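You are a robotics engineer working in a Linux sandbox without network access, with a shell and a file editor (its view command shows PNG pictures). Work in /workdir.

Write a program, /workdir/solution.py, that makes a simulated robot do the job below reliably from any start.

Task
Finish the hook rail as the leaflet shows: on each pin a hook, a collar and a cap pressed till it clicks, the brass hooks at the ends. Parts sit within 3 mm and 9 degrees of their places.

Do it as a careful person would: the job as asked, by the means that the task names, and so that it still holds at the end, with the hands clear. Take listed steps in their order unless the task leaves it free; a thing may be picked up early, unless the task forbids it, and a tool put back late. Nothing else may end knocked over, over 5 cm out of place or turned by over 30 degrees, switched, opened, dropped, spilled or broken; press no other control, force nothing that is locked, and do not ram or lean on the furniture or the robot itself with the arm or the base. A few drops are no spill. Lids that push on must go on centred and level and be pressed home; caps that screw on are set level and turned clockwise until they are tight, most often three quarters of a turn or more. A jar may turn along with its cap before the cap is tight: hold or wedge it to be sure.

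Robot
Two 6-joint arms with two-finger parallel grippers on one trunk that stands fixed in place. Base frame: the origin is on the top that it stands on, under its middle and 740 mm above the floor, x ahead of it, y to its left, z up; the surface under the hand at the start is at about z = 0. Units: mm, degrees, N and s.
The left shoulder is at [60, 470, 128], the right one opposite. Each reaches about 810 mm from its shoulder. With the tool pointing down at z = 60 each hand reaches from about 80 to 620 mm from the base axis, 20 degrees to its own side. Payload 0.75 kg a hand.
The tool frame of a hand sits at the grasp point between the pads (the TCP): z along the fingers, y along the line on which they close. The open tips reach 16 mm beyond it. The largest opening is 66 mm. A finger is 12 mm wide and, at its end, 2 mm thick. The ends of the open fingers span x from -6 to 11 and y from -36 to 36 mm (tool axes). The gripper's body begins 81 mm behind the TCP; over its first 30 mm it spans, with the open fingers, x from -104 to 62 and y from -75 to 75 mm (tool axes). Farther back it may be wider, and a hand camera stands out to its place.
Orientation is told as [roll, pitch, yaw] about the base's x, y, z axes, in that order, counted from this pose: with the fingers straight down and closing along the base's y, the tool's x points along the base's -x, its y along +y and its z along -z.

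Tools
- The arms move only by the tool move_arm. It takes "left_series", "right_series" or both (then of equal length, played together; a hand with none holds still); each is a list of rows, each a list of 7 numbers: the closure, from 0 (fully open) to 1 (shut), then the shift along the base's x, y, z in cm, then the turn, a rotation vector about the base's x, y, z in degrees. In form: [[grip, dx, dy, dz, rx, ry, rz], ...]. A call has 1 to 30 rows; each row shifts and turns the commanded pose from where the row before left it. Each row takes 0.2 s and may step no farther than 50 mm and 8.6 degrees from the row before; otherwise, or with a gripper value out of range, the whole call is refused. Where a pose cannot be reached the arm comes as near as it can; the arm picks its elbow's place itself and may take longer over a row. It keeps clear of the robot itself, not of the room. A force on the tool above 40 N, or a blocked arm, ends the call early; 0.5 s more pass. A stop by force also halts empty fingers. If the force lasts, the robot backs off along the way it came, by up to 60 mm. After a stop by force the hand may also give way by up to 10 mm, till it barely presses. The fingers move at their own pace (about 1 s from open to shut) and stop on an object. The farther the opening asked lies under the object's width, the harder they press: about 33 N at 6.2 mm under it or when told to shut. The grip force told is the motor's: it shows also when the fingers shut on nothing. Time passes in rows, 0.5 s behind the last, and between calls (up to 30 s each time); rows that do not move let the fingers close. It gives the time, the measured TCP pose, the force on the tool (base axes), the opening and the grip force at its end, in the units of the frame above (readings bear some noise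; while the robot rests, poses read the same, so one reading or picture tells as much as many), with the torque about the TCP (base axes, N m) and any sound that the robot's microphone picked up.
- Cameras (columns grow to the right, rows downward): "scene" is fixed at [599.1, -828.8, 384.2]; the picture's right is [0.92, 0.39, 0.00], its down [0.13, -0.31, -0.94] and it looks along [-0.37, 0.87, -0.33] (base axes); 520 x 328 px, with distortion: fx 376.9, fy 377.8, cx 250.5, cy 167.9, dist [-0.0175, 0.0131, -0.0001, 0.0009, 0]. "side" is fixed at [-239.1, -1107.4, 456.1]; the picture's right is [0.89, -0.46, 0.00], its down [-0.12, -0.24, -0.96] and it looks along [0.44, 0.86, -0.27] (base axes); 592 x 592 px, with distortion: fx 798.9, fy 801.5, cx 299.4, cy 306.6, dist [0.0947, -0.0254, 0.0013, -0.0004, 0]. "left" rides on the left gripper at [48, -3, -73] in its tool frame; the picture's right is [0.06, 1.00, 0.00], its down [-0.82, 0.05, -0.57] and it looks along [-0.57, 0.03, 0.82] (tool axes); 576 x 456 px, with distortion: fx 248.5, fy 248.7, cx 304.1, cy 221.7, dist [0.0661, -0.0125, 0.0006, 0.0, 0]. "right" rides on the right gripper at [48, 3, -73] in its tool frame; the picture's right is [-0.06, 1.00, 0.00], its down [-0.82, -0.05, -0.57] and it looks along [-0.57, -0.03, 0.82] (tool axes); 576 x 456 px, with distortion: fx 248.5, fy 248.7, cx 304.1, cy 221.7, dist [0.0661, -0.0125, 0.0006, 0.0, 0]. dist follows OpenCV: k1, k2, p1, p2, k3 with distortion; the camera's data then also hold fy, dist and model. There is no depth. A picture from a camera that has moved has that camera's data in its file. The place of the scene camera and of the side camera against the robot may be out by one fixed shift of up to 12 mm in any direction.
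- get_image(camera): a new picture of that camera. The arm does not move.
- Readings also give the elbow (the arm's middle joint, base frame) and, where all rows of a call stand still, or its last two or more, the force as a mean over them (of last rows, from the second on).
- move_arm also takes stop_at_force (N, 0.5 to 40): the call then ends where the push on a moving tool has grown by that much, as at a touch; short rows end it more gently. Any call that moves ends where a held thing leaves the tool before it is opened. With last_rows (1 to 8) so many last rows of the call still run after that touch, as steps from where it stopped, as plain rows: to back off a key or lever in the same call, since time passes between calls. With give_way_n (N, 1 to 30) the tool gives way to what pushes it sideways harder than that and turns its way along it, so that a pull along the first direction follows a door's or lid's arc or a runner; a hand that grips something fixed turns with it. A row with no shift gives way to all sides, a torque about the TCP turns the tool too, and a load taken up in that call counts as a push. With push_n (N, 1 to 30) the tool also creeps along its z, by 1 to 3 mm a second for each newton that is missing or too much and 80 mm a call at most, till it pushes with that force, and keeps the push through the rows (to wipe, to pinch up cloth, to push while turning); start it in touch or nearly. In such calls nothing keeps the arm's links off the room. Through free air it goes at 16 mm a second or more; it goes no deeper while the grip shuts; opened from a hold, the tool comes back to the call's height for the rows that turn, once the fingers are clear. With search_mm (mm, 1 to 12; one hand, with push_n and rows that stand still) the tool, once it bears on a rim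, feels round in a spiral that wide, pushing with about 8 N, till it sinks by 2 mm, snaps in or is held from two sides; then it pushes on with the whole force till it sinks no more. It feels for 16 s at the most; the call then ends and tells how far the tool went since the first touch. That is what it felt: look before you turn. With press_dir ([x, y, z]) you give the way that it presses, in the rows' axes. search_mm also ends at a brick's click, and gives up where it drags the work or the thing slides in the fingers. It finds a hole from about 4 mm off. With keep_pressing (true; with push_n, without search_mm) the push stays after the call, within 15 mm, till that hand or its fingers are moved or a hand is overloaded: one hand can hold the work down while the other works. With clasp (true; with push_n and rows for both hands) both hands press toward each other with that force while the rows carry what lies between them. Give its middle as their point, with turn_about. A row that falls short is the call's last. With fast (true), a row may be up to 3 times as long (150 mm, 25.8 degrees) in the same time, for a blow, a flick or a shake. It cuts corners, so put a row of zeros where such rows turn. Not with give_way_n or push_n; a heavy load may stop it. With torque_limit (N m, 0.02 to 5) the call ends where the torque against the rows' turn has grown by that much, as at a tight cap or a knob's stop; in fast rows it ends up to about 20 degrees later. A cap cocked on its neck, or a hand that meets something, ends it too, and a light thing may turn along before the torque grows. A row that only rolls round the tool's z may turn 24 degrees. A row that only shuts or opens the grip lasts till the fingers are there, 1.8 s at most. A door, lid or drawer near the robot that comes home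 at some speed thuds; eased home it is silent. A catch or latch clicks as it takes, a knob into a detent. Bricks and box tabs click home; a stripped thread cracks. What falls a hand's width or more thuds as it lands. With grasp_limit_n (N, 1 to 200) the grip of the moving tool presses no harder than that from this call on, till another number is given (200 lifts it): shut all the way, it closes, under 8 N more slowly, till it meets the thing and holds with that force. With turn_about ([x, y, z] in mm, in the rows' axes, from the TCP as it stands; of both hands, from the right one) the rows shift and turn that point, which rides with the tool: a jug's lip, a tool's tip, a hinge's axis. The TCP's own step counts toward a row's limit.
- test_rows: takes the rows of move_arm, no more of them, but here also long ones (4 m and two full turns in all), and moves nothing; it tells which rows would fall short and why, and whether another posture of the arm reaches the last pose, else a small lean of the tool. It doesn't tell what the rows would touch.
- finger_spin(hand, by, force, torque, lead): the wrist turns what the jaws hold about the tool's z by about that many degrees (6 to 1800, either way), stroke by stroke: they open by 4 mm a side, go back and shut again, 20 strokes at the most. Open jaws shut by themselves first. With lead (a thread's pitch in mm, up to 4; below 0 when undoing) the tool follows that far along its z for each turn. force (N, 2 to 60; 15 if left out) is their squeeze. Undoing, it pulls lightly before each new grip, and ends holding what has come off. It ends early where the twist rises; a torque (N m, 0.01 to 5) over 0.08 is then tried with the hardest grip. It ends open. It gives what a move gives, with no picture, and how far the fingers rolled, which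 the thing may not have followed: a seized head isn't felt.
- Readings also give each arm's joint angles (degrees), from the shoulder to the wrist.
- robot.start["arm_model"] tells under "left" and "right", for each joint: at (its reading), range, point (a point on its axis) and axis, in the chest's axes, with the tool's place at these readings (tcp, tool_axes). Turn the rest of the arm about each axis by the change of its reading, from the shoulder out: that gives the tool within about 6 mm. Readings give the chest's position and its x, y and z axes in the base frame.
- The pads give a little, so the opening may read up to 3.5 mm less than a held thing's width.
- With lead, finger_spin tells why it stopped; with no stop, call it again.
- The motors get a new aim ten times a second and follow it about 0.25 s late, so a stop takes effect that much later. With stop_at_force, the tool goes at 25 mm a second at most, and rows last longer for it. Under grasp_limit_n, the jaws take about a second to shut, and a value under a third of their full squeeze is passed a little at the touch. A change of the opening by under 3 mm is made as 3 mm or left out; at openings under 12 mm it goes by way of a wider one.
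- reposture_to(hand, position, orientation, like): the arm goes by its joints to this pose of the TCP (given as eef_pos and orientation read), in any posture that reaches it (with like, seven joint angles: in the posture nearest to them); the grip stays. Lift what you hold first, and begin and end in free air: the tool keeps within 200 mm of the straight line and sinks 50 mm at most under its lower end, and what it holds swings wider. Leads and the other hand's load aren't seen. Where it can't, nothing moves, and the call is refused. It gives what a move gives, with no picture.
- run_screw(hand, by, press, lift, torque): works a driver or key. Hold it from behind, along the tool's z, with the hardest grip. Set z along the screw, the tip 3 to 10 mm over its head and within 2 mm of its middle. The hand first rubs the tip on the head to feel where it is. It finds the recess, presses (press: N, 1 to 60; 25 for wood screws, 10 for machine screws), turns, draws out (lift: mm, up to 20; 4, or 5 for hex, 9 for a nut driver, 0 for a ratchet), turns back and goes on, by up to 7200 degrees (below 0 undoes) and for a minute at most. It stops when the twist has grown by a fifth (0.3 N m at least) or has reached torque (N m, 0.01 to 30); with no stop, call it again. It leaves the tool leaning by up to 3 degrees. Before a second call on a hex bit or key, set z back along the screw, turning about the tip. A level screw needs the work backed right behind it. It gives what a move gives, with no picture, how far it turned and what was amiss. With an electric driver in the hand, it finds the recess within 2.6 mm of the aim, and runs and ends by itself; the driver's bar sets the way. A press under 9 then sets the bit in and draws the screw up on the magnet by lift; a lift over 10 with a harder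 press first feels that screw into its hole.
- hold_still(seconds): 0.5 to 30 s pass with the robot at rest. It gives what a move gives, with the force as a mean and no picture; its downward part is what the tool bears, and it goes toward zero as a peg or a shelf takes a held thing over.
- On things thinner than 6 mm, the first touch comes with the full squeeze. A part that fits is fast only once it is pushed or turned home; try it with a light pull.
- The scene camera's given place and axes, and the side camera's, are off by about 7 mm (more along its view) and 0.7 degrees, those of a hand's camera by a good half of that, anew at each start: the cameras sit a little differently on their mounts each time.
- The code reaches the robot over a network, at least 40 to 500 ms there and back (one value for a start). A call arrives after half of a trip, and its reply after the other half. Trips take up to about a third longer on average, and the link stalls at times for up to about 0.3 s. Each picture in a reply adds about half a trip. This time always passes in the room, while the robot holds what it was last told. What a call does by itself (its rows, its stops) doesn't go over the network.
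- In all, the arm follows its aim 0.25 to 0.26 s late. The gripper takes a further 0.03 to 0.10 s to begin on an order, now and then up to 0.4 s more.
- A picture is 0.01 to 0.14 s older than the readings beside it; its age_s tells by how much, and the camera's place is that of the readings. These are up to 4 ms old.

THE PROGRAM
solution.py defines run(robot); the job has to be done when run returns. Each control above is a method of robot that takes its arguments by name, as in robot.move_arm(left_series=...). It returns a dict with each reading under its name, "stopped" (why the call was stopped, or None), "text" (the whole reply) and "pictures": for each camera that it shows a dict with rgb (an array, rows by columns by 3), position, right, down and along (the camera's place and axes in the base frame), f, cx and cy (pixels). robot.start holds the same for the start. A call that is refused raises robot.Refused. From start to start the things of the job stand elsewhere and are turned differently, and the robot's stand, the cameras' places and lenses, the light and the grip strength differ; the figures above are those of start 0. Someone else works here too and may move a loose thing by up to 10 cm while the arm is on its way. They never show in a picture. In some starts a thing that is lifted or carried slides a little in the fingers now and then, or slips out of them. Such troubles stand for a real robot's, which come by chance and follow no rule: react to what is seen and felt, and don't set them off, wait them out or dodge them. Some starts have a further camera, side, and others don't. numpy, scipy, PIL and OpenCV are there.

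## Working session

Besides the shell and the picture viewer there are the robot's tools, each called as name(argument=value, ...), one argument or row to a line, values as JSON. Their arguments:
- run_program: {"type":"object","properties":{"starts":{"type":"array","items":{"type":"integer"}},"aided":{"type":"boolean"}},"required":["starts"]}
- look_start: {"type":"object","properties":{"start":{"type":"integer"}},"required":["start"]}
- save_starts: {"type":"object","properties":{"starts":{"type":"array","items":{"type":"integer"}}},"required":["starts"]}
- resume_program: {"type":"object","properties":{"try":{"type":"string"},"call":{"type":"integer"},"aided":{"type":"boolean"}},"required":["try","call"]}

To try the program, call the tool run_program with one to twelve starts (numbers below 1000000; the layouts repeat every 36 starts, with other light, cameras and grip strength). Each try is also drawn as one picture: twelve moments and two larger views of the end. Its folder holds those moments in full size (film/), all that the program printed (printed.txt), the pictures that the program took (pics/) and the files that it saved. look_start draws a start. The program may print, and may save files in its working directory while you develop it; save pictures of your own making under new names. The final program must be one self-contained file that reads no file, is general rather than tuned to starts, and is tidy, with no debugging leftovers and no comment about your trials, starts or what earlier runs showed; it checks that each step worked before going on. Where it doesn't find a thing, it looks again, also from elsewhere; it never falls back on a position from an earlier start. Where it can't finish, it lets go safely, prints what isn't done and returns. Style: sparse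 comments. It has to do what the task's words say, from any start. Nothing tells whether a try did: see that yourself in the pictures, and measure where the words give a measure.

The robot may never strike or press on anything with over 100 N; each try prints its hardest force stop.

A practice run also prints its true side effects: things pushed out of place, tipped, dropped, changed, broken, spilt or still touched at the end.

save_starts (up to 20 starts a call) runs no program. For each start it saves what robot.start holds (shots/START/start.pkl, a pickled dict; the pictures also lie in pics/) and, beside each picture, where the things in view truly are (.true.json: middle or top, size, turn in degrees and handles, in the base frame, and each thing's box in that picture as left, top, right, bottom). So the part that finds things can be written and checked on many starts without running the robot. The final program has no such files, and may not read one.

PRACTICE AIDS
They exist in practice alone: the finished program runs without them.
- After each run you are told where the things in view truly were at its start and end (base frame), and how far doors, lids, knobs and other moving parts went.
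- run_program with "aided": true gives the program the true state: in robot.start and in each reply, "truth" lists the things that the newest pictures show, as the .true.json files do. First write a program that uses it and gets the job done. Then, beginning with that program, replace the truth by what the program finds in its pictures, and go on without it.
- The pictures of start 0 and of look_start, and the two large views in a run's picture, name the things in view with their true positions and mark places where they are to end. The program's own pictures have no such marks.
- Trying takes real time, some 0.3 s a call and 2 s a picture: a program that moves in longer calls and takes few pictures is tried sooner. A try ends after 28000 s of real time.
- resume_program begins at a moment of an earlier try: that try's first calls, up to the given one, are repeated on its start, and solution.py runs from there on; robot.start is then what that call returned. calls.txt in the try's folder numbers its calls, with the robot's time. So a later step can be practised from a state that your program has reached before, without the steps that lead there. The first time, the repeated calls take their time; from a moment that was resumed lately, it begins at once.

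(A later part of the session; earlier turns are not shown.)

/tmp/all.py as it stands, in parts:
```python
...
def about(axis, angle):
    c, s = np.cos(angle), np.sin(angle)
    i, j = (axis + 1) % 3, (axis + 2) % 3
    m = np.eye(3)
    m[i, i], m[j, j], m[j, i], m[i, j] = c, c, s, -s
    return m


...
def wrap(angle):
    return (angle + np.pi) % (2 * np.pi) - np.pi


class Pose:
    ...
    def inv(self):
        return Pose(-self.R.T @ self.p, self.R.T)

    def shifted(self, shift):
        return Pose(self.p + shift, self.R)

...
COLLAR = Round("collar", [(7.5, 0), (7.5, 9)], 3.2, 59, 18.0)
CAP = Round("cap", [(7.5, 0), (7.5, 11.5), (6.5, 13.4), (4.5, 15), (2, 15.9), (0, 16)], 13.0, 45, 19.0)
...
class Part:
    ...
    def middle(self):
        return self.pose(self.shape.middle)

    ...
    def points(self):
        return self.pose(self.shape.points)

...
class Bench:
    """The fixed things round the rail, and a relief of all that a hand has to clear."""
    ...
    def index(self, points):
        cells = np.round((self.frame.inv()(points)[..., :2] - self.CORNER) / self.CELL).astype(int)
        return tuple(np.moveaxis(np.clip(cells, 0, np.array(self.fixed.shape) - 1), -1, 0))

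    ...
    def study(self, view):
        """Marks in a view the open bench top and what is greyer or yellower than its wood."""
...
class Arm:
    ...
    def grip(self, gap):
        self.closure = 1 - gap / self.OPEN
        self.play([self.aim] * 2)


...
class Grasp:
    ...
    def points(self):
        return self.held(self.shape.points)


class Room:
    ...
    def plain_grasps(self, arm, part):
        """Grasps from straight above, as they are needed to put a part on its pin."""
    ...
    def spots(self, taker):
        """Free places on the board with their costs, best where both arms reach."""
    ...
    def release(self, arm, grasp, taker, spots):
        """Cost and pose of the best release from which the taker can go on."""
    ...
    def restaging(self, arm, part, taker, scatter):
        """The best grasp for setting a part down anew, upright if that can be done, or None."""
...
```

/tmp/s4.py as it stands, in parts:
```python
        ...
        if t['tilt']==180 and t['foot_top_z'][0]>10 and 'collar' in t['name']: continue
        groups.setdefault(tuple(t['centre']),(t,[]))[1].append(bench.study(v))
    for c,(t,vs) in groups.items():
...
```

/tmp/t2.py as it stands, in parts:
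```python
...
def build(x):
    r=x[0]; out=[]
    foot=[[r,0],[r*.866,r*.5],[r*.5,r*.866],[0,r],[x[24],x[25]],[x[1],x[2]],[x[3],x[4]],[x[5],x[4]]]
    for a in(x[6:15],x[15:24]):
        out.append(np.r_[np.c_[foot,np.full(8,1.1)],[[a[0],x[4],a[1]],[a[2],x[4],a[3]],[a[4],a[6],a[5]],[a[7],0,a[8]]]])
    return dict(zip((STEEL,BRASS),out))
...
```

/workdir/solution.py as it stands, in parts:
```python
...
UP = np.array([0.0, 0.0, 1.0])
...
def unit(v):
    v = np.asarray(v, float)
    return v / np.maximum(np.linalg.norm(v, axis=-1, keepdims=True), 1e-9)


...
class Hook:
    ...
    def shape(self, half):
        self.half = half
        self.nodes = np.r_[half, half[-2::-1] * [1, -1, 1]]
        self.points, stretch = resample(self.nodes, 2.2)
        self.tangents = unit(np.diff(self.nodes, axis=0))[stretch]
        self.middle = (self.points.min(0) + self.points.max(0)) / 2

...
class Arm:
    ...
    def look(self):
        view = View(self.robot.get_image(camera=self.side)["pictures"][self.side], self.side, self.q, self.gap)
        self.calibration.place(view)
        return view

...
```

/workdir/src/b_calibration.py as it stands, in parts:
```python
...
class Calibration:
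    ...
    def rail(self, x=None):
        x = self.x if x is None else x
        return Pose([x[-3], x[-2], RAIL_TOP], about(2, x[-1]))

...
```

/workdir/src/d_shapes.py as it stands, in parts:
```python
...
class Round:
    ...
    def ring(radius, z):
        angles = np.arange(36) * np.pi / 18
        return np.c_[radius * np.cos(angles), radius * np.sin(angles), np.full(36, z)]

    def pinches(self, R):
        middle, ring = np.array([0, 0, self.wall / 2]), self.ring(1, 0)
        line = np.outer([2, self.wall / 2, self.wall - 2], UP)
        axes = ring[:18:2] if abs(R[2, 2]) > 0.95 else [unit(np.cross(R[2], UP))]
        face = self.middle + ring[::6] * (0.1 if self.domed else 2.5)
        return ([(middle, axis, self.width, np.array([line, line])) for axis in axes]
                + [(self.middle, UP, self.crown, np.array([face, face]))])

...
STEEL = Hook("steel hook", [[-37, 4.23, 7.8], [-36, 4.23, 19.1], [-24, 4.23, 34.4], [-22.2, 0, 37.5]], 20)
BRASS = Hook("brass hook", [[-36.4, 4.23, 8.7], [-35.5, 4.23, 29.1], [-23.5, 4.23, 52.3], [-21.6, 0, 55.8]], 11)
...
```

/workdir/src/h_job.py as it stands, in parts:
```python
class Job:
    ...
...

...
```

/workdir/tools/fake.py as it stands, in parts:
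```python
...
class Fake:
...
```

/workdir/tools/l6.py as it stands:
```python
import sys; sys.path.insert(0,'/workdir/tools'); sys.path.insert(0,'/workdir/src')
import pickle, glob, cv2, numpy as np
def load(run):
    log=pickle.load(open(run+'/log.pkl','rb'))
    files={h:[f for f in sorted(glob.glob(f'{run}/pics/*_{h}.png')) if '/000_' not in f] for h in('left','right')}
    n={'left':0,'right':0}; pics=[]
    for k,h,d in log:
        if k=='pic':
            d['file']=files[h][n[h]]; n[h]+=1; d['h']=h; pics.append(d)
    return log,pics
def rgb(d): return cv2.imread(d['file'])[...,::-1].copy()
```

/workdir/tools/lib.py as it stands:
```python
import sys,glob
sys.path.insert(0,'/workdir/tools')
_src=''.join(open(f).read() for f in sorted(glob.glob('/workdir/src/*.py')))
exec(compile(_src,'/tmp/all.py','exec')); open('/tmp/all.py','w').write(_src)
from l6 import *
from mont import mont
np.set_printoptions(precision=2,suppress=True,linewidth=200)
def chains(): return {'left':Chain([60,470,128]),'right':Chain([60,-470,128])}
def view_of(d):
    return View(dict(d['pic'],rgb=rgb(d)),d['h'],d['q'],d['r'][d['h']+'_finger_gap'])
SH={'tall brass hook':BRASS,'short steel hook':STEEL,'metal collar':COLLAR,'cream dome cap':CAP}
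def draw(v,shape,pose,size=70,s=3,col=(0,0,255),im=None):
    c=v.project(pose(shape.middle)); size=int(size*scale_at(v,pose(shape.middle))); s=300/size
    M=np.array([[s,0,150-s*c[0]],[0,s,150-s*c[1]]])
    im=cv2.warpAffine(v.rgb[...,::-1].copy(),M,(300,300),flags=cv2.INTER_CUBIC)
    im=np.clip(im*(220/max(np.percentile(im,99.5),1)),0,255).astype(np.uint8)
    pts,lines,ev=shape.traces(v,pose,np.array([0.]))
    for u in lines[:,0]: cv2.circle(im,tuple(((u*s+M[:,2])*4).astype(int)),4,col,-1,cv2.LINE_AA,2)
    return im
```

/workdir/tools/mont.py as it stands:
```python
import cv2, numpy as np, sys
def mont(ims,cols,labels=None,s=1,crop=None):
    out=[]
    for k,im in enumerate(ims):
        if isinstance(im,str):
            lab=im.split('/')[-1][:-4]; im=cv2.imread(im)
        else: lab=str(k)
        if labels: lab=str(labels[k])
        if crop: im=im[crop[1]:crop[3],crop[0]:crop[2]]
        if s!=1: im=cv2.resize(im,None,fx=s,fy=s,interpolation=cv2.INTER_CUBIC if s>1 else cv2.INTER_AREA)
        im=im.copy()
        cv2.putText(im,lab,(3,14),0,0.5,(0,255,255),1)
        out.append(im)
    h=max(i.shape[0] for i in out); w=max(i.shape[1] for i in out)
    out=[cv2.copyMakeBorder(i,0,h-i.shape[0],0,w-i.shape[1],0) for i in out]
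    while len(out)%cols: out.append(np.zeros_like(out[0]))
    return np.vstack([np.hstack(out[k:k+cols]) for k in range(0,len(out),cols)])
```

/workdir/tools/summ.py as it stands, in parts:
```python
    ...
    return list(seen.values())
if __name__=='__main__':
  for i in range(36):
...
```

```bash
                total = grasp.cost + self.release(arm, grasp, taker, spots)[0]
                best = min(best, (total, grasp), key=lambda option: option[0])
        return best[1]

    def viewpoint(self, arm, point, height, earlier):
        """A pose from which the hand's camera sees a point well, and otherwise than before."""
        options = []
        for yaw in np.radians(np.arange(0, 360, 20)):
            for back in (0.0, 25.0):
                pose = hand_down([*point[:2], height], yaw)
                pose = leaned(arm, pose.shifted(-back * pose.R[:, 0]))
                if pose is None:
                    continue
                sight = unit(pose([48, 0, -73]) - point)
                ray = point - 5 * UP + np.outer(np.arange(2, 90, 2.0), sight)
                cost = 0.5 * (self.bench.fixed[self.bench.index(ray)] > ray[:, 2]).sum()
                cost += self.tightness(pose.R, pose.p - 8 * UP, Arm.OPEN, Arm.OPEN)[0]
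                cost += 0.15 * abs(arm.joints(pose)[5] - arm.q[5]) + 3 * (1 + pose.R[2, 2]) + back / 100
                for view in earlier:
                    cost += 4 * max(0.0, 0.4 - np.linalg.norm(sight - unit(view.pose.p - point)))
                options.append((cost, pose))
        cost, pose = min(options, key=lambda option: option[0], default=(np.inf, None))
        return pose if cost < np.inf else None

    def route(self, arm, goal, load, lowest):
        """Poses that lead up, across and down to the goal, as low as clears everything."""
        cloud = np.r_[jaws(TIP[::3], max(arm.gap, Arm.OPEN * (1 - arm.closure))), hull(arm.gap), load]

        def lifted(pose, level):
            pose = pose.shifted(max(level - pose(cloud)[:, 2].min(), 0) * UP)
            inward = unit((arm.chain.shoulder - pose.p) * [1, 1, 0])
            poses = [pose.shifted(inward * shift) for shift in range(0, 100, 5)]
            return next((pose for pose in poses if arm.margin(pose) > 2), pose)

        def drawn_in(pose):
            return pose.shifted([min(self.bench.frame.p[0] - 30 - pose.p[0], 0), 0, 0])

        best = -np.inf, None
        for level in [level for level in (48, 66, 85, 106, 130, 160) if level >= lowest]:
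            first, last = lifted(arm.pose, level), lifted(goal, level)
            for poses in ([first, last], [first, drawn_in(first), drawn_in(last), last]):
                path = [q for a, b in zip(poses, poses[1:]) for q in arm.line(arm.joints(a), arm.joints(b), 15.0)]
                clear = min(self.clearance(arm.calibration.tool(arm.side, q)(cloud), 2) for q in path)
                best = max(best, (clear, poses), key=lambda option: option[0])
                if clear > 11:
                    return poses
        return best[1]
EOF
cat > src/h_job.py <<'EOF'


class Job:
    STEPS = ([(BRASS, 4), (BRASS, 0)] + [(STEEL, pin) for pin in (3, 2, 1)]
             + [(shape, pin) for shape in (COLLAR, CAP) for pin in range(5)])
    SIGN = {"left": 1, "right": -1}

    def __init__(self, robot):
        chest, model = np.round(robot.start["chest position"]), robot.start["arm_model"]
        self.calibration = Calibration({side: Chain(chest + model[side]["point"][1]) for side in self.SIGN})
        self.arms = [Arm(robot, side, self.calibration) for side in self.SIGN]
        self.arm = self.bench = self.load = None
        self.fitted = [[] for _ in PINS]
        self.random = np.random.default_rng(0)

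    def on_pin(self, pin, height):
        return self.calibration.rail() @ Pose([*PINS[pin, :2], height])

    def fixtures(self):
        rail = self.calibration.rail()
        posts = [Part(shape, rail @ Pose([*place[:2], 0])) for shape, places in ((PIN, PINS), (STUD, STUDS))
                 for place in places]
        return posts + [Part(shape, self.on_pin(pin, shape.seat))
                        for pin, shapes in enumerate(self.fitted) for shape in shapes]

    def room(self, without=None):
        loose = [part for part in self.bench.parts if part.rank > 0.33 and not (without and part.overlaps(without))]
        return Room(self.bench, self.fixtures() + loose)

    def home(self, arm):
        return hand_down([260, 400 * self.SIGN[arm.side], 230])

    def use(self, arm):
        if self.arm not in (arm, None):
            self.travel(self.home(self.arm))
        self.arm = arm

    def travel(self, goal):
        arm = self.arm
        hooks_about = not all(self.fitted)
        load = self.load.points if self.load else np.zeros((0, 3))
        across = self.room().route(arm, goal, load, 85 if hooks_about else 48)
        path = [arm.q]
        for pose, step in [(across[0], 18.0)] + [(pose, 35.0) for pose in across] + [(across[-1], 35.0), (goal, 18.0)]:
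            path += arm.line(path[-1], arm.joints(pose), step)
        arm.follow(path[1:])
        for _ in range(2):
            miss = goal.minus(arm.pose)
            if np.linalg.norm(miss[:3]) < 7 and np.linalg.norm(miss[3:]) < 0.07:
                return
            arm.go(goal, step=15.0)
        raise Trouble("the arm did not get to its place")

    def calibrate(self):
        left, right = self.arms
        right.go(self.home(right))
        for place in ([300, 60, 280], [290, 200, 280], [380, 130, 250], [240, 20, 250]):
            left.go(hand_down(place))
            if find_rail(self.calibration, left.look()):
                break
        else:
            raise Trouble("the rail was not found")
        for arm in self.arms:
            sign, seen = self.SIGN[arm.side], 0
            for _ in range(2):
                x, y = self.calibration.x[-3:-1] * [1, sign]
                end, middle = max(y + 160, 40), max(y + 80, 30)
                for ahead, aside, z, yaw, gap in ((10, end, 200, 0, 66), (20, middle, 105, 0, 66),
                                                  (-10, end, 115, -70, 46), (-20, end, 100, -180, 33),
                                                  (-5, middle, 105, -180, 16)):
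                    arm.closure = 1 - gap / Arm.OPEN
                    arm.go(hand_down([x + ahead, sign * aside, z], np.radians(sign * yaw)))
                    view = arm.look()
                    seen += sight_rail(self.calibration, view, np.r_[PINS, STUDS])
                    if gap < 40:
                        sight_fingers(self.calibration, view)
                arm.go(arm.pose.shifted(40 * UP), self.home(arm))
                trace("calibrated", arm.side, seen, self.calibration.x[-3:])
                if seen >= 15:
                    break
            else:
                raise Trouble("the rail's pins were not found")
        self.bench = Bench(self.calibration.rail(), [arm.chain.shoulder for arm in self.arms])

    def look_round(self):
        view = self.arm.look()
        self.bench.note(self.calibration, view, self.fixtures())
        return view

    def survey(self, places, enough=lambda: False, yaw=0.0):
        """Looks down on these places of the bench until enough has been seen."""
        for place in places:
            if enough():
                break
            arm = self.arms[int(place[1] < 0)]
            pose = hand_down([*place[:2], 170], yaw)
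            pose = leaned(arm, pose.shifted(-15 * pose.R[:, 0]))
            if pose and self.room().tightness(pose.R, pose.p, Arm.OPEN, Arm.OPEN)[0] < np.inf:
                self.use(arm)
                arm.closure = 0.0
                self.travel(pose)
                self.look_round()

    def stations(self, sides, ahead=(0, -140, 130)):
        rows = [[(x, y, 0) for x in (ahead if k % 2 == 0 else ahead[::-1])] for k, y in enumerate(sides)]
        return self.bench.frame(np.vstack(rows))

    def count(self, shape):
        return sum(part.shape is shape and part.rank > 0.5 for part in self.bench.parts)

    def search(self, shape, middle):
        """Looks for a part that has gone from this place, in widening circles."""
        had = self.count(shape)
        places = [middle + [dx, dy, 0] for dx, dy in ((0, 0), (-110, 0), (110, 0), (0, 150), (0, -150))]
        self.survey(places, lambda: self.count(shape) > had)

    def servers(self, shape, pin):
        """The arms that can bring this part to this pin, the nearer one first."""
        pose = self.on_pin(pin, shape.seat) @ shape.hold
        arms = sorted(self.arms, key=lambda arm: np.linalg.norm(arm.chain.shoulder - pose.p))
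        return arms[:1] + [arm for arm in arms[1:] if reaches(arm, pose, 80.0)]

    def inspect(self, hint, servers):
        """Has a close look at a part; gives it as it is, with the views of it, or None."""
        below = hand_down([*hint.middle[:2], hint.middle[2] + 10], np.pi)
        arms = [arm for arm in servers if reaches(arm, below, 80.0)]
        arms += sorted((arm for arm in self.arms if arm not in arms and leaned(arm, below)),
                       key=lambda arm: np.linalg.norm(arm.chain.shoulder - below.p))
        part, views = None, []
        for extra in (20, 0, 0) if arms else ():
            self.use(arms[hint.failures // 2 % len(arms)])
            room, known = self.room(), part or hint
            heights = known.points[:, 2].max() + extra + np.array([45, 70, 110])
            poses = (room.viewpoint(self.arm, known.middle, height, views) for height in heights)
            pose = next(filter(None, poses), None)
            if pose is None:
                break
            self.arm.closure = 0.0
            self.travel(pose)
            views.append(self.look_round())
            if gone(known, views[-1]):
                part = None
                break
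            known = next((seen for seen in self.bench.parts if seen.overlaps(known)), known)
            part = identify(self.calibration, self.bench, views, known)
            trace("inspect", self.arm.side, len(views), part)
            if part.rank > (0.42 if len(views) > 1 else 0.68 if part.pose.R[2, 2] > 0.98 else 9):
                break
        self.bench.parts = [other for other in self.bench.parts if not other.overlaps(hint)]
        if part is None or part.rank < 0.3:
            return None, views
        part.failures, part.checked = hint.failures, True
        self.bench.enter(part)
        return part, views

    def find(self, shape, pin):
        """Finds a loose part of this kind and leaves the hand over it."""
        place = self.on_pin(pin, 0).p

        def order(part):
            return part.shape is not shape, part.failures, part.rank < 0.5, np.linalg.norm(part.middle - place)

        def likely():
            return [part for part in self.bench.parts if part.shape is shape
                    or shape is not BRASS and part.shape is not BRASS and not part.checked and part.score < 0.75]

        for yaw in (np.pi / 2, -np.pi / 2, None):
            for _ in range(12):
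                hint = min(likely(), key=order, default=None)
                if hint is None:
                    break
                part, views = self.inspect(hint, self.servers(shape, pin))
                if part and part.shape is shape:
                    return part, views
                if part is None and hint.rank > 0.5:
                    self.search(hint.shape, hint.middle)
            if yaw is not None:
                sign = 1 if isinstance(shape, Hook) else -1
                places = self.stations(sign * np.array([520, 380, 240, 100, -40, -180, -320, -460]), (-220, 0, 200))
                self.survey(places, lambda: self.count(shape), yaw * sign)
        raise LookupError(shape.name)

    def fetch(self, shape, pin):
        part, views = self.find(shape, pin)
        room, arm, servers = self.room(part), self.arm, self.servers(shape, pin)
        part.failures += 1
        grasps = room.plain_grasps(arm, part) if part.failures < 3 else []
        grasp = grasps[0] if grasps else room.restaging(
            arm, part, servers[0], lambda: 0.4 * (part.failures - 1) * self.random.random())
        if grasp is None:
            raise Trouble("there is no room to grasp a " + shape.name)
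        trace("grasp", bool(grasps), grasp)
        arm.closure = 1 - grasp.opening / Arm.OPEN
        self.bench.parts.remove(part)
        try:
            self.pick(part, grasp, views)
        finally:
            if not self.load:
                self.bench.enter(part)

    def pick(self, part, grasp, views):
        arm = self.arm
        self.bench.parts.append(part)
        try:
            self.travel(grasp.pose.shifted(22 * UP))
        finally:
            self.bench.parts.remove(part)
        view = arm.look()
        self.bench.study(view)
        level = abs(part.pose.R[2]).max() > 0.985
        seen = rate(self.calibration, part.shape, views + [view], part.pose, not level)
        trace("hover", seen, seen.shares, seen.pose.minus(part.pose))
        if seen.shares[-1] < 0.4 * part.score or np.linalg.norm(seen.middle - part.middle) > 10:
            raise Trouble("the part is not where it was")
        change = seen.pose @ part.pose.inv()
        R = about(2, turn_vector(change.R)[2]) @ grasp.pose.R
        goal = Pose(change(grasp.pose(grasp.point)) - R @ grasp.point, R)
        arm.go(goal.shifted(6 * UP), step=10.0)
        arm.ease(goal, grasp.point)
        arm.trim(goal, grasp.point, within=0.7)
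        miss = arm.pose(grasp.point) - goal(grasp.point)
        if np.abs(miss).max() > 2.5:
            raise Trouble("the fingers did not get down to the part")
        held = arm.pose.inv() @ goal @ grasp.held
        grasp.held = Pose(grasp.held.p + (held(goal.inv()(goal(grasp.held.inv()(grasp.point)))) - grasp.point)
                          * [1, 0, 1], grasp.held.R)
        arm.grip(0.0)
        trace("shut", miss, arm.gap, grasp.width)
        if not -4 < arm.gap - grasp.width < 2.5:
            arm.grip(grasp.opening)
            raise Trouble("the fingers did not close on the part")
        self.load = grasp
        arm.go(goal.shifted(20 * UP), step=8.0)

    def weigh(self, view):
        """Sees how the part sits in the fingers, and hides it in the view."""
        load, camera = self.load, view.pose
        view.pose = view.mount
        poses, shares, _ = align(load.shape, [view], load.held, np.diag(np.r_[1.2, 0.6, 0.7, 0.02, 0.03, 0.03] ** 2))
        best = shares[0] + 0.12, poses[0]
        wide = np.diag(np.r_[2.0, 0.6, 3.0, 0.02, 0.1, 0.03] ** 2)
        starts = [(x, 0, z, 0, pitch, 0) for x in (-3, 0, 3) for z in (0, 4) for pitch in (-0.17, 0, 0.17)]
        for start in starts if shares[0] < 0.8 else ():
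            poses, found, _ = align(load.shape, [view], moved(load.shape, load.held, np.array(start)), wide)
            best = max(best, (found[0] - 0.01 * np.linalg.norm(poses[0].minus(load.held)[:3]), poses[0]),
                       key=lambda option: option[0])
        trace("weigh", shares, best[0], best[1].minus(load.held) * np.r_[1, 1, 1, 57, 57, 57])
        if best[0] > 0.35:
            load.held = best[1]
        load.shape.paint(view.hidden, view, load.held, 1, 3.0)
        view.pose = camera
        return best[0] > 0.35

    def put_down(self, taker):
        arm, load = self.arm, self.load
        for look in (True, False):
            room = self.room()
            pose = room.release(arm, load, taker, room.spots(taker))[1]
            if pose is None:
                raise Trouble("there is no room to set the part down")
            if look or np.linalg.norm(pose.minus(arm.pose)[[0, 1, 5]] * [1, 1, 50]) > 20:
                self.travel(pose.shifted(50 * UP))
            if look:
                view = arm.look()
                self.weigh(view)
                self.bench.note(self.calibration, view, self.fixtures())
        arm.go(pose.shifted(5 * UP), step=10.0)
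        arm.ease(pose.shifted(-0.5 * UP), load.point, free=False)
        if arm.pose(load.point)[2] > pose(load.point)[2] + 1:
            arm.ease(pose.shifted(-0.5 * UP), load.point, free=False)
        trace("put", arm.pose(load.point) - pose(load.point), Part(load.shape, arm.pose @ load.held))
        self.let_go()
        self.bench.enter(Part(load.shape, arm.pose @ load.held, 0.6))
        arm.go(arm.pose.shifted(45 * UP), step=10.0)

    def let_go(self):
        self.arm.relax()
        opening, self.load = self.load.opening, None
        self.arm.grip(opening)

    def sight(self, view, skipped=None):
        """Finds the rail anew by what is on it; gives how well the top part on each pin shows."""
        self.calibration.loosen_rail(0.5, 0.003)
        marks, known, shares = [], [], {}
        for pin, shapes in enumerate(self.fitted):
            if pin == skipped or not shapes:
                marks += [PINS[pin], STUDS[pin]] * (pin != skipped)
                continue
            shape, pose = shapes[-1], self.on_pin(pin, shapes[-1].seat)
            if np.linalg.norm((pose.p - view.pose.p)[:2]) < 140:
                spread = self.calibration.apparent([view], pose.p, np.r_[1.5, 1.5, 0.5, 0.01, 0.01, 0.04])
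                (seen,), (shares[pin],), _ = align(shape, [view], pose, spread)
                trace("  pin", pin, shape.name, shares[pin], seen.minus(pose) * np.r_[1, 1, 1, 57, 57, 57])
                if shares[pin] > 0.4:
                    known.append([*PINS[pin, :2], shape.seat + shape.crown, *view.project(seen(shape.crown * UP))])
        used = sight_rail(self.calibration, view, np.reshape(marks, (-1, 3)), known)
        trace("sight", used, self.calibration.x[-3:] * [1, 1, 57])
        return shares

    def mounting(self, pin, height):
        """The tool's pose that holds the load over a pin at this height."""
        shape, held = self.load.shape, self.load.held
        if isinstance(shape, Round):
            held = Pose(held.p, turn(np.cross(-UP, held.R[:, 2])) @ shape.hold.R)
        return self.on_pin(pin, height) @ held.inv()

    def can_mount(self, pin):
        load = self.load
        off = load.held.minus(load.shape.hold.inv())
        lean = np.linalg.norm(load.held.R[:, 2] + UP if isinstance(load.shape, Round) else off[3:])
        return (self.arm in self.servers(load.shape, pin) and load.failures < 2 and lean < 0.2
                and np.abs(off[:3]).max() < 4.5 and off[2] > -2.2
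                and reaches(self.arm, self.mounting(pin, load.shape.seat), 30.0))

    def mount(self, pin):
        arm, load, shape = self.arm, self.load, self.load.shape
        self.travel(self.mounting(pin, 32))
        view = arm.look()
        if not (self.weigh(view) and self.can_mount(pin)):
            load.failures += 2
            raise Trouble("the part has slid in the fingers")
        self.sight(view, pin)
        load.failures += 1
        point, foot = load.held.p, self.on_pin(pin, 0).p
        arm.go(self.mounting(pin, 23), step=5.0)
        entered = arm.feel_down(foot, point, 17.0, 18.8, (0.8, 1.4, 2.0, 2.6))
        off = (arm.pose(point) - foot) * [1, 1, 0]
        trace("entered", entered, arm.pose(point) - foot)
        if not entered or np.linalg.norm(off) > 4:
            raise Trouble("the part did not go onto its pin")
        rest = shape.seat + (shape is CAP)
        arm.go(self.mounting(pin, rest).shifted(off), step=4.0, free=False)
        seated = arm.feel_down(foot + off, point, rest - 3, rest + 2.2, (0.6, 1.2))
        trace("seated", seated, arm.pose(point) - foot)
        if not seated and shape is not CAP:
            raise Trouble("the part did not go down its pin")
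        clicked = shape is not CAP or self.click(point)
        self.let_go()
        self.fitted[pin].append(shape)
        arm.go(arm.pose.shifted(30 * UP), step=8.0)
        if not self.confirm(pin):
            self.fitted[pin].pop()
            self.search(shape, foot)
            raise Trouble("the part is not on its pin")
        return clicked or self.push_home(pin)

    def click(self, point):
        """Presses ever harder till the cap clicks, or the fingers slide on it."""
        arm = self.arm
        q, start, arm.heard = arm.q, arm.pose(point)[2], ""
        for force in (9, 13, 17, 21, 25):
            arm.press(q, point, force)
            trace("press", force, arm.pose(point)[2] - start, arm.reply[arm.side + "_contact_force"], arm.heard)
            if "snap" in arm.heard or "click" in arm.heard:
                return True
            if arm.pose(point)[2] < start - 4.5:
                break
        return False

    def push_home(self, pin):
        """Presses a cap that stands on its pin with the shut fingertips."""
        arm, point = self.arm, np.array([3.25, 0, 16])
        top = self.on_pin(pin, CAP.seat + CAP.crown + 1)
        goal = top @ Pose(point, CAP.hold.R).inv()
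        arm.go(goal.shifted(14 * UP), step=8.0)
        arm.grip(0.0)
        arm.go(goal.shifted(3 * UP), step=4.0)
        arm.trim(goal.shifted(2 * UP), point, within=0.6)
        arm.feel_down(top.p, point, -2.5, 0.0, ())
        clicked = self.click(point)
        arm.relax()
        arm.go(goal.shifted(20 * UP), step=8.0, free=False)
        return clicked

    def confirm(self, pin):
        """Looks, from up to two places, whether the top part of a pin is there."""
        for again in (False, True):
            if again:
                self.arm.closure = 0.0
                self.travel(self.on_pin(pin, 85) @ Pose([-25, 0, 0], CAP.hold.R))
            if self.sight(self.arm.look()).get(pin, 0) > 0.3:
                return True
        return False

    def recover(self):
        arm, load = self.arm, self.load
        place = arm.pose.p
        lost = load and arm.gap < max(load.width - 4.5, 0.3)
        if lost:
            self.load = None
        elif not load and arm.closure > 0.9:
            arm.grip(30.0)
        up = leaned(arm, arm.pose.shifted(min(max(110 - place[2], 0), 45) * UP))
        arm.go(up or arm.pose, step=10.0, free=False)
        if lost:
            self.search(load.shape, place)

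    def fit(self, shape, pin):
        """Brings a part onto a pin; tells whether it is home."""
        troubled = False
        for _ in range(16):
            try:
                if troubled:
                    troubled = False
                    self.recover()
                if not self.load:
                    self.fetch(shape, pin)
                if self.can_mount(pin):
                    return self.mount(pin)
                self.put_down(self.servers(shape, pin)[0])
            except Trouble as trouble:
                trace("TROUBLE", trouble)
                troubled = True
        return False

    def work(self):
        """Does the steps in their order; gives what is left undone."""
        self.calibrate()
        self.survey(self.stations((230, 430)))
        self.survey(self.stations((-230, -430)))
        trace("survey", *self.bench.parts)
        undone = []
        for shape, pin in self.STEPS:
            trace("=====", shape.name, pin)
            ready = len(self.fitted[pin]) == {COLLAR: 1, CAP: 2}.get(shape, 0)
            try:
                done = ready and self.fit(shape, pin)
            except LookupError:
                done = False
            if not done:
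                undone.append(f"{shape.name} on pin {pin + 1}")
        self.travel(self.home(self.arm))
        return undone


def run(robot):
    undone = Job(robot).work()
    print("Not done: " + ", ".join(undone) if undone else "The hook rail is finished.")
EOF
python - <<'EOF'
p='/workdir/src/e_bench.py'; s=open(p).read()
s=s.replace('''    def __init__(self, shape, pose, score=1.0):
        self.shape, self.pose, self.score = shape, pose, score
''','''    def __init__(self, shape, pose, score=1.0, shares=()):
        self.shape, self.pose, self.score, self.shares = shape, pose, score, shares
''').replace("- 0.004 * protest - unusual)","- 0.004 * protest - unusual, shares)")
open(p,'w').write(s)
EOF
export OMP_NUM_THREADS=1; (python /tmp/s4.py 3 9 > /tmp/o1 2>&1 & python /tmp/s4.py 6 35 19 > /tmp/o2 2>&1; wait); cat /tmp/o1 /tmp/o2
```

```text
Traceback (most recent call last):
  File "/tmp/s4.py", line 26, in <module>
    b=identify(cal,bench,vs,Part(COLLAR,Pose(m-COLLAR.middle)))
  File "/tmp/all.py", line 919, in identify
    poses = guesses(bench, shape, view, view.project(hint.middle), radius,
                                        ^^^^^^^^^^^^
AttributeError: 'NoneType' object has no attribute 'project'
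Traceback (most recent call last):
  File "/tmp/s4.py", line 26, in <module>
    b=identify(cal,bench,vs,Part(COLLAR,Pose(m-COLLAR.middle)))
  File "/tmp/all.py", line 919, in identify
    poses = guesses(bench, shape, view, view.project(hint.middle), radius,
                                        ^^^^^^^^^^^^
AttributeError: 'NoneType' object has no attribute 'project'
```

```bash
cd /workdir; python - <<'EOF'
p='src/h_job.py'; s=open(p).read()
a=s.index("        held = arm.pose.inv() @ goal @ grasp.held"); b=s.index("        arm.grip(0.0)\n        trace(\"shut\"")
s=s[:a]+"        grasp.held = grasp.held.shifted(-(miss @ R) * [1, 0, 1])\n"+s[b:]
open(p,'w').write(s)
s=open('/tmp/s4.py').read()
s=s.replace("groups.setdefault(tuple(t['centre']),(t,[]))[1].append(bench.study(v))","bench.study(v); groups.setdefault(tuple(t['centre']),(t,[]))[1].append(v)")
open('/tmp/s4.py','w').write(s)
EOF
export OMP_NUM_THREADS=1; (python /tmp/s4.py 3 9 > /tmp/o1 2>&1 & python /tmp/s4.py 6 35 19 > /tmp/o2 2>&1; wait); cat /tmp/o1 /tmp/o2
cat > /tmp/p1.py <<'EOF'
import sys; sys.path.insert(0,'/workdir/tools')
from lib import *
from fake import Fake
import time, json
def trace(*a): pass
def parts_of(T,bench):
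    out=[]
    for t in T:
        if t['name'] not in SH: continue
        sh=SH[t['name']]; c=np.array(t['centre'],float); yaw=np.radians(t['yaw']); tilt=np.radians(t['tilt'])
        if isinstance(sh,Hook):
            if t['tilt']<10: Rs=[about(2,yaw+np.pi/2)]
            elif t['tilt']<50: Rs=[about(2,yaw+np.pi/2)@about(1,-tilt)]
            else: Rs=[about(2,yaw+k*np.pi/2)@about(0,s*tilt) for k in (1,3) for s in(1,-1)]
        else:
            if t['tilt']<10 or (sh is COLLAR and t['tilt']>170): Rs=[np.eye(3)]
            else: Rs=[about(2,yaw+np.pi/2*k)@about(1,tilt) for k in ((1,3) if sh is CAP else (1,))]
        vs=[]
        for R in Rs:
            P=sh.points@R.T; p=c-(P.min(0)+P.max(0))/2; p[2]=t['foot_top_z'][0]-P[:,2].min()+sh.skin
            vs.append(Part(sh,Pose(p,R)))
        out.append(vs)
    return out
for s in map(int,sys.argv[1:]):
    f=Fake(s); job=Job(f); T=f.start['truth']; r=[t for t in T if 'rail' in t['name']][0]
    job.calibration.x[-3:]=*r['centre'][:2],wrap(2*np.radians(r['yaw']-90))/2 if abs(r['yaw'])>45 and abs(r['yaw'])<135 else wrap(2*np.radians(r['yaw']))/2
    job.bench=Bench(job.calibration.rail(),[a.chain.shoulder for a in job.arms]); V=parts_of(T,job.bench); job.bench.parts=[v[0] for v in V]
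    out=[]
    for vs in V:
        for part in vs:
            arm=job.arms[int(part.middle[1]<r['centre'][1])]; room=job.room(vs[0]); t0=time.time()
            if room.plain_grasps(arm,part): continue
            g=room.restaging(arm,part,job.arms[0],lambda:0)
            tag=f"{part.shape.name[:3]}{np.degrees(np.arccos(part.pose.R[2,2])):.0f}@{part.middle[0]:.0f},{part.middle[1]:.0f}"
            if g is None: out.append(tag+' NONE'); continue
            c,pose=room.release(arm,g,job.arms[0],room.spots(job.arms[0])); w=pose@g.held
            out.append(tag+f" w{g.width:.0f} c{g.cost:.1f} p{np.degrees(np.arccos(-g.pose.R[2,2])):.0f}>{np.degrees(np.arccos(-pose.R[2,2])):.0f} t{np.degrees(np.arccos(np.clip(w.R[2,2],-1,1))):.0f} d{w(part.shape.points)[:,2].min()-part.shape.skin-18:.1f} {time.time()-t0:.0f}s")
    print(s,len(V),' | '.join(out),flush=True)
EOF
(python /tmp/p1.py $(seq 0 17) > /tmp/o1 2>&1 & python /tmp/p1.py $(seq 18 35) > /tmp/o2 2>&1; wait); cat /tmp/o1 /tmp/o2
```

```text
3 steel 107 -172.0 (532.0, 450.0, 12.0) -> steel hook 0.61 108 [-2. -6.  3.] 2 16
3 collar 180 105.0 (535.0, -224.0, 5.0) -> collar 0.88 0 [ 1.  0. -0.] 2 4
3 collar 90 80.0 (524.0, -272.0, 7.0) -> collar 0.45 88 [ 0. -0.  1.] 2 15
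9 collar 90 -87.0 (521.0, -339.0, 7.0) -> collar 0.48 90 [-0.  1. -0.] 2 15
9 dome 159 -35.0 (335.0, -363.0, 8.0) -> cap 0.68 157 [0. 0. 2.] 2 12
9 dome 0 179.0 (280.0, -387.0, 8.0) -> cap 0.81 0 [-0.  1.  1.] 2 2
6 steel 90 163.0 (568.0, 294.0, 6.0) -> steel hook 0.39 90 [-8.  6. -1.] 2 13
6 collar 180 -73.0 (540.0, -248.0, 5.0) -> collar 0.89 0 [ 0.  0. -1.] 2 2
6 collar 90 -177.0 (434.0, -386.0, 7.0) -> collar 0.52 91 [1. 1. 0.] 2 8
35 steel 90 -53.0 (383.0, 526.0, 6.0) -> steel hook 0.43 89 [ 6. -3. -0.] 2 12
35 collar 90 81.0 (521.0, -349.0, 7.0) -> collar 0.44 90 [0. 1. 1.] 2 12
19 collar 90 87.0 (520.0, -270.0, 7.0) -> collar 0.69 91 [ 1. -0.  1.] 2 14
19 collar 90 -95.0 (528.0, -467.0, 7.0) -> collar 0.50 89 [1. 1. 1.] 2 13
0 15 
1 15 ste0@447,399 w11 c0.0 p0>0 t0 d0.0 2s | ste0@425,333 w11 c0.0 p0>0 t0 d0.0 2s
2 15 ste90@397,546 w43 c2.4 p35>50 t6 d3.0 2s | ste90@408,533 w43 c3.0 p25>55 t11 d3.7 3s | ste90@409,536 w43 c3.0 p25>55 t11 d3.7 3s | ste90@398,549 w43 c2.1 p35>50 t6 d3.0 3s
3 15 ste107@531,448 w43 c0.7 p1>15 t92 d-0.0 2s | ste107@534,452 NONE | ste107@533,452 NONE | ste107@530,448 w43 c0.7 p1>15 t92 d0.0 2s | col90@524,-272 w15 c2.4 p25>52 t167 d0.0 2s
4 15 
5 15 ste0@483,346 w11 c0.0 p0>0 t0 d0.0 2s | ste35@530,285 NONE
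6 15 ste90@565,297 w2 c1.5 p35>30 t90 d-0.0 2s | ste90@570,290 w2 c1.4 p25>25 t90 d0.0 2s | ste90@571,291 w2 c1.4 p25>25 t90 d0.0 1s | ste90@566,298 w2 c1.5 p35>30 t90 d-0.0 1s | col90@434,-386 w15 c2.2 p15>55 t20 d0.0 2s
7 15 ste0@506,393 w11 c0.0 p0>0 t0 d0.0 2s
8 15 bra0@309,510 w11 c0.0 p0>0 t0 d0.0 9s | col0@495,-65 w15 c0.3 p5>5 t0 d0.0 3s | ste0@408,583 w11 c0.0 p0>0 t0 d0.0 9s | bra0@309,440 w11 c0.0 p0>0 t0 d0.0 6s
9 15 bra0@309,460 w11 c0.0 p0>0 t0 d0.0 2s | col90@521,-339 w15 c2.2 p15>55 t20 d0.0 2s | cap159@335,-362 w15 c0.3 p30>32 t96 d0.0 22s | cap159@335,-364 w15 c0.4 p45>18 t97 d0.0 19s
10 15 ste90@439,529 w43 c2.5 p25>55 t11 d3.7 2s | ste90@427,536 w43 c2.9 p35>50 t6 d3.0 5s | ste90@425,535 w43 c3.5 p35>50 t6 d3.0 2s | ste90@437,528 w43 c2.6 p30>52 t8 d3.0 3s
11 15 
12 15 ste90@542,307 w2 c1.1 p5>5 t90 d0.0 2s | ste90@544,309 w2 c2.3 p40>40 t90 d0.0 2s | ste90@544,309 w2 c1.2 p15>15 t90 d0.0 2s | ste90@542,307 w2 c1.1 p5>5 t90 d0.0 2s
13 15 
14 15 ste90@547,268 w43 c3.0 p25>55 t11 d3.7 2s | ste90@559,256 w2 c0.9 p0>0 t90 d0.0 2s | ste90@561,258 w2 c0.9 p0>0 t90 d-0.0 2s | ste90@549,270 w43 c3.0 p25>55 t11 d3.7 3s | ste0@386,183 w11 c0.7 p10>10 t0 d0.0 2s
15 15 
16 15 
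17 15 col90@522,-344 w15 c2.5 p30>52 t172 d0.2 7s
18 15 ste90@431,542 w43 c3.1 p35>50 t6 d3.0 2s | ste90@442,529 w43 c3.6 p25>55 t11 d3.7 2s | ste90@443,532 w43 c3.6 p25>55 t11 d3.7 2s | ste90@432,545 w43 c2.4 p35>50 t6 d3.0 4s | col90@526,-374 w15 c1.2 p0>55 t145 d0.0 2s | ste0@541,315 w11 c0.7 p10>10 t0 d0.0 2s | cap90@360,-427 w15 c0.7 p25>55 t10 d0.0 2s | cap90@362,-429 w15 c0.8 p40>50 t0 d0.0 2s
19 15 col90@520,-270 NONE | ste0@466,386 w11 c0.0 p0>0 t0 d0.0 2s | col90@528,-467 w15 c0.9 p0>55 t35 d0.0 6s
20 15 ste90@551,407 w2 c0.9 p0>0 t90 d-0.0 2s | ste90@541,400 w2 c0.9 p0>0 t90 d-0.0 2s | ste90@543,399 w2 c0.9 p0>0 t90 d0.0 2s | ste90@553,406 w43 c4.0 p35>50 t6 d3.0 2s
21 15 bra0@309,460 w11 c0.0 p0>0 t0 d0.0 2s
22 15 
23 15 
24 15 ste90@567,381 w2 c0.9 p0>0 t90 d0.0 2s | ste90@555,393 w43 c2.5 p25>55 t11 d3.7 5s | ste90@553,391 w43 c2.5 p25>55 t11 d3.7 2s | ste90@565,379 w2 c0.9 p0>0 t90 d0.0 2s
25 15 
26 15 ste90@577,430 w2 c0.9 p0>0 t90 d-0.0 2s | ste90@572,423 w43 c2.2 p35>50 t6 d3.0 3s | ste90@573,422 w43 c1.9 p30>52 t8 d3.0 3s | ste90@578,429 w2 c0.9 p0>0 t90 d-0.0 2s
27 15 
28 15 col0@523,-343 w15 c1.9 p10>10 t0 d0.0 4s | ste0@445,208 w11 c0.0 p0>0 t0 d0.0 2s
29 15 
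30 15 ste90@357,547 w43 c2.1 p35>52 t5 d3.3 2s | ste90@364,542 w43 c2.3 p35>50 t6 d3.0 3s | ste90@365,543 w43 c2.3 p35>52 t5 d3.3 3s | ste90@358,548 w43 c2.1 p35>50 t6 d3.0 3s | ste0@535,290 w2 c2.2 p53>43 t84 d0.0 2s | cap88@327,-424 w15 c1.3 p30>55 t3 d0.3 2s | cap88@329,-422 w15 c1.6 p25>55 t8 d0.0 2s
31 15 cap0@304,-388 w15 c0.9 p5>5 t0 d0.0 4s
32 15 col90@523,-326 w15 c1.9 p10>55 t25 d0.0 2s
33 15 col90@520,-361 w15 c2.5 p10>55 t25 d0.0 3s
34 15 ste0@480,309 w11 c0.0 p5>5 t0 d0.0 3s
35 15 ste90@391,522 w2 c0.9 p0>0 t90 d0.0 2s | ste90@377,532 w2 c0.9 p0>0 t90 d-0.0 2s | ste90@375,530 w2 c0.9 p0>0 t90 d-0.0 2s | ste90@389,520 w2 c0.9 p0>0 t90 d-0.0 2s | col90@521,-349 w15 c2.5 p10>55 t155 d0.0 2s
```

```bash
cd /workdir; python - <<'EOF'
p='src/d_shapes.py'; s=open(p).read()
s=s.replace("""        axes = ring[:18:2] if abs(R[2, 2]) > 0.95 else [unit(np.cross(R[2], UP))]
""","""        rolled = [about(2, roll) @ unit(np.cross(R[2], UP)) for roll in np.radians([0, -13, 13, -26, 26])]
        axes = ring[:18:2] if abs(R[2, 2]) > 0.95 else rolled
""")
open(p,'w').write(s)
EOF
cat > tools/dev.py <<'EOF'


import pickle as _pickle, traceback as _traceback, time as _time
LOG, _STATE = [], dict(t=0, pics=0, truth=[], out=None, cpu=0)
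_NAMES = {'tall brass hook': BRASS, 'short steel hook': STEEL, 'metal collar': COLLAR, 'cream dome cap': CAP}
def _num(v): return '[' + ' '.join('%.1f' % x if abs(x) >= 1 or x == 0 else '%.2f' % x for x in np.ravel(v)) + ']'
def _fmt(a):
    if isinstance(a, Part):
        P = a.points; c = (P.min(0) + P.max(0)) / 2
        s = '<%s %.2f %d,%d,%d t%d' % (a.shape.name[:5], a.score, *c, np.degrees(np.arccos(np.clip(a.pose.R[2, 2], -1, 1))))
        T = [t for t in _STATE['truth'] if t['name'] in _NAMES and np.linalg.norm(t['centre'] - c) < 25]
        if T:
            t = min(T, key=lambda t: np.linalg.norm(t['centre'] - c))
            s += ' |%s%d,%d,%d t%d' % ('' if _NAMES[t['name']] is a.shape else 'WRONG ', *(c - t['centre']).round(), t['tilt'])
        return s + '>'
    if isinstance(a, Grasp): return '<w%.0f o%.0f pt%s lean%.0f c%.1f>' % (a.width, a.opening, _num(a.point), np.degrees(np.arccos(-a.pose.R[2, 2])), a.cost)
    if isinstance(a, (np.ndarray, list, tuple)): return _num(a)
    if isinstance(a, (float, np.floating)): return '%.2f' % a
    return str(a)
def trace(*args):
    _STATE['out'].write('%d c%d p%d ' % (_STATE['t'], len(LOG), _STATE['pics']) + ' '.join(map(_fmt, args)) + '\n'); _STATE['out'].flush()
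class _Recorder:
    def __init__(self, robot): self.robot, self.start, self.Refused = robot, robot.start, robot.Refused
    def keep(self, kind, args, r):
        slim = {k: v for k, v in r.items() if k not in ('pictures', 'text')}
        slim['pictures'] = {c: {k: v for k, v in p.items() if k != 'rgb'} for c, p in (r.get('pictures') or {}).items()}
        LOG.append((kind, args, slim)); _STATE['t'] = r.get('time_s', _STATE['t'])
        if kind == 'pic': _STATE['pics'] += 1; _STATE['truth'] = r.get('truth') or []
        if kind == 'move' and (r.get('heard') or r.get('stopped')): trace('!!', r.get('heard'), r.get('stopped'))
        return r
    def move_arm(self, **k): return self.keep('move', k, self.robot.move_arm(**k))
    def get_image(self, **k): return self.keep('pic', k, self.robot.get_image(**k))
_run = run
def run(robot, out=None):
    _STATE['out'] = out or open('trace.txt', 'w')
    try: _run(_Recorder(robot))
    except Exception:
        if out: raise
        trace(_traceback.format_exc()); print('CRASH', _traceback.format_exc()[-300:])
    finally:
        trace('END cpu', _time.process_time())
        if not out: _pickle.dump(({k: v for k, v in robot.start.items() if k != 'pictures'}, LOG), open('log.pkl', 'wb'))
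EOF
cat > tools/build.sh <<'EOF'
#!/bin/sh
# build.sh dev|final
cd /workdir
if [ "$1" = final ]; then cat src/*.py | grep -v '^ *trace(' > solution.py; else cat src/*.py tools/dev.py > solution.py; fi
python -m py_compile solution.py && python -m pyflakes solution.py 2>/dev/null | head
EOF
chmod +x tools/build.sh
cat > tools/replay.py <<'EOF'
"""Replays a logged run through the present source; stops where the commands differ or at a given call."""
import sys,glob,pickle,cv2,io
sys.path.insert(0,'/workdir/tools')
from lib import *
exec(compile(open('/workdir/tools/dev.py').read(),'/workdir/tools/dev.py','exec'))
class Halt(BaseException): pass
class Replay:
    Refused=type('Refused',(Exception,),{})
    def __init__(s,run,until=None,strict=True):
        s.start,s.log=pickle.load(open(run+'/log.pkl','rb')); s.n=0; s.until=until; s.strict=strict
        s.files=sorted((f for f in glob.glob(run+'/pics/*.png') if '/000_' not in f),key=lambda f:int(f.split('/')[-1].split('_')[0])); s.p=0
    def next(s,kind,k):
        if s.n==s.until or s.n>=len(s.log): raise Halt('end %d'%s.n)
        kk,args,r=s.log[s.n]
        if kk!=kind or list(args)!=list(k): raise Halt('diverged at %d'%s.n)
        if kind=='move' and s.strict:
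            a,b=(np.array(list(x.values())[0]) for x in(args,k))
            if np.abs(a[:,1:4].sum(0)-b[:,1:4].sum(0)).max()>1: raise Halt('diverged at %d'%s.n)
        s.n+=1; return dict(r,text='')
    def move_arm(s,**k): return s.next('move',k)
    def get_image(s,**k):
        r=s.next('pic',k); c=k['camera']
        r['pictures']={c:dict(r['pictures'][c],rgb=cv2.imread(s.files[s.p])[...,::-1].copy())}; s.p+=1; return r
def replay(rundir,until=None,out=None,strict=True):
    """gives the frames of the stack at the halt, by function name"""
    LOG.clear(); _STATE['pics']=0
    try: run(Replay(rundir,until,strict),out or io.StringIO())
    except Halt as h:
        print(h); tb=h.__traceback__; fr={}
        while tb: fr[tb.tb_frame.f_code.co_name]=tb.tb_frame.f_locals; tb=tb.tb_next
        return fr
if __name__=='__main__': replay(sys.argv[1],int(sys.argv[2]) if len(sys.argv)>2 else None,sys.stdout)
EOF
tools/build.sh dev; python /tmp/p1.py 19
```

```text
19 15 col90@520,-270 NONE | ste0@466,386 w11 c0.0 p0>0 t0 d0.0 2s | col90@528,-467 w15 c0.9 p0>55 t35 d0.0 7s
```

run_program(
  starts=[0],
  aided=true,
)

```text
start 0: the program ran to its end; ended at 1225 s after 550 calls; force stops 0; side effects: none; picture: runs/011_start0/film.png
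truly, at the start (base frame, mm): tall brass hook middle [309.0, 360.0, 47.0], turned -90.0 degrees; metal collar middle [509.0, -216.0, 23.0], turned 174.0 degrees; short steel hook middle [421.0, 445.0, 38.0], turned -147.0 degrees; metal collar middle [509.0, -302.0, 23.0], turned -18.0 degrees; short steel hook middle [385.0, 345.0, 38.0], turned 57.0 degrees; metal collar middle [429.0, -406.0, 23.0], turned -114.0 degrees; short steel hook middle [424.0, 284.0, 38.0], turned 150.0 degrees; metal collar middle [390.0, -244.0, 23.0], turned -166.0 degrees; tall brass hook middle [309.0, 290.0, 47.0], turned -90.0 degrees; metal collar middle [410.0, -340.0, 23.0], turned -90.0 degrees; cream dome cap middle [308.0, -174.0, 26.0], turned 98.0 degrees; cream dome cap middle [331.0, -280.0, 26.0], turned -81.0 degrees; cream dome cap middle [361.0, -398.0, 26.0], turned -16.0 degrees; cream dome cap middle [275.0, -259.0, 26.0], turned 14.0 degrees; cream dome cap middle [290.0, -397.0, 26.0], turned 171.0 degrees; pinned red rail middle [365.0, 10.0, 36.0], turned -90.0 degrees
truly, at the end (base frame, mm): tall brass hook middle [363.0, -150.0, 64.0], turned -91.0 degrees; metal collar middle [377.0, 11.0, 42.0], turned 79.0 degrees; short steel hook middle [421.0, 445.0, 38.0], turned -147.0 degrees; metal collar middle [377.0, 91.0, 42.0], turned -113.0 degrees; short steel hook middle [363.0, 10.0, 55.0], turned -90.0 degrees; metal collar middle [429.0, -406.0, 23.0], turned -114.0 degrees; short steel hook middle [362.0, 90.0, 55.0], turned -88.0 degrees; metal collar middle [378.0, -151.0, 42.0], turned 26.0 degrees; tall brass hook middle [361.0, 171.0, 64.0], turned -89.0 degrees; metal collar middle [377.0, 172.0, 42.0], turned 155.0 degrees; cream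 dome cap middle [378.0, -150.0, 55.0], turned -97.0 degrees; cream dome cap middle [377.0, 91.0, 55.0], turned 172.0 degrees; cream dome cap middle [377.0, 172.0, 55.0], turned -112.0 degrees; cream dome cap middle [378.0, 11.0, 55.0], turned -110.0 degrees; cream dome cap middle [290.0, -397.0, 26.0], turned 171.0 degrees; green cloth middle [343.0, -612.0, 19.0], its own corners [[441.0, -693.0, 1.0], [351.0, -553.0, 4.0], [385.0, -521.0, 18.0], [211.0, -714.0, 1.0]], 31% lying open
Not done: steel hook on pin 2, collar on pin 2, cap on pin 2
```

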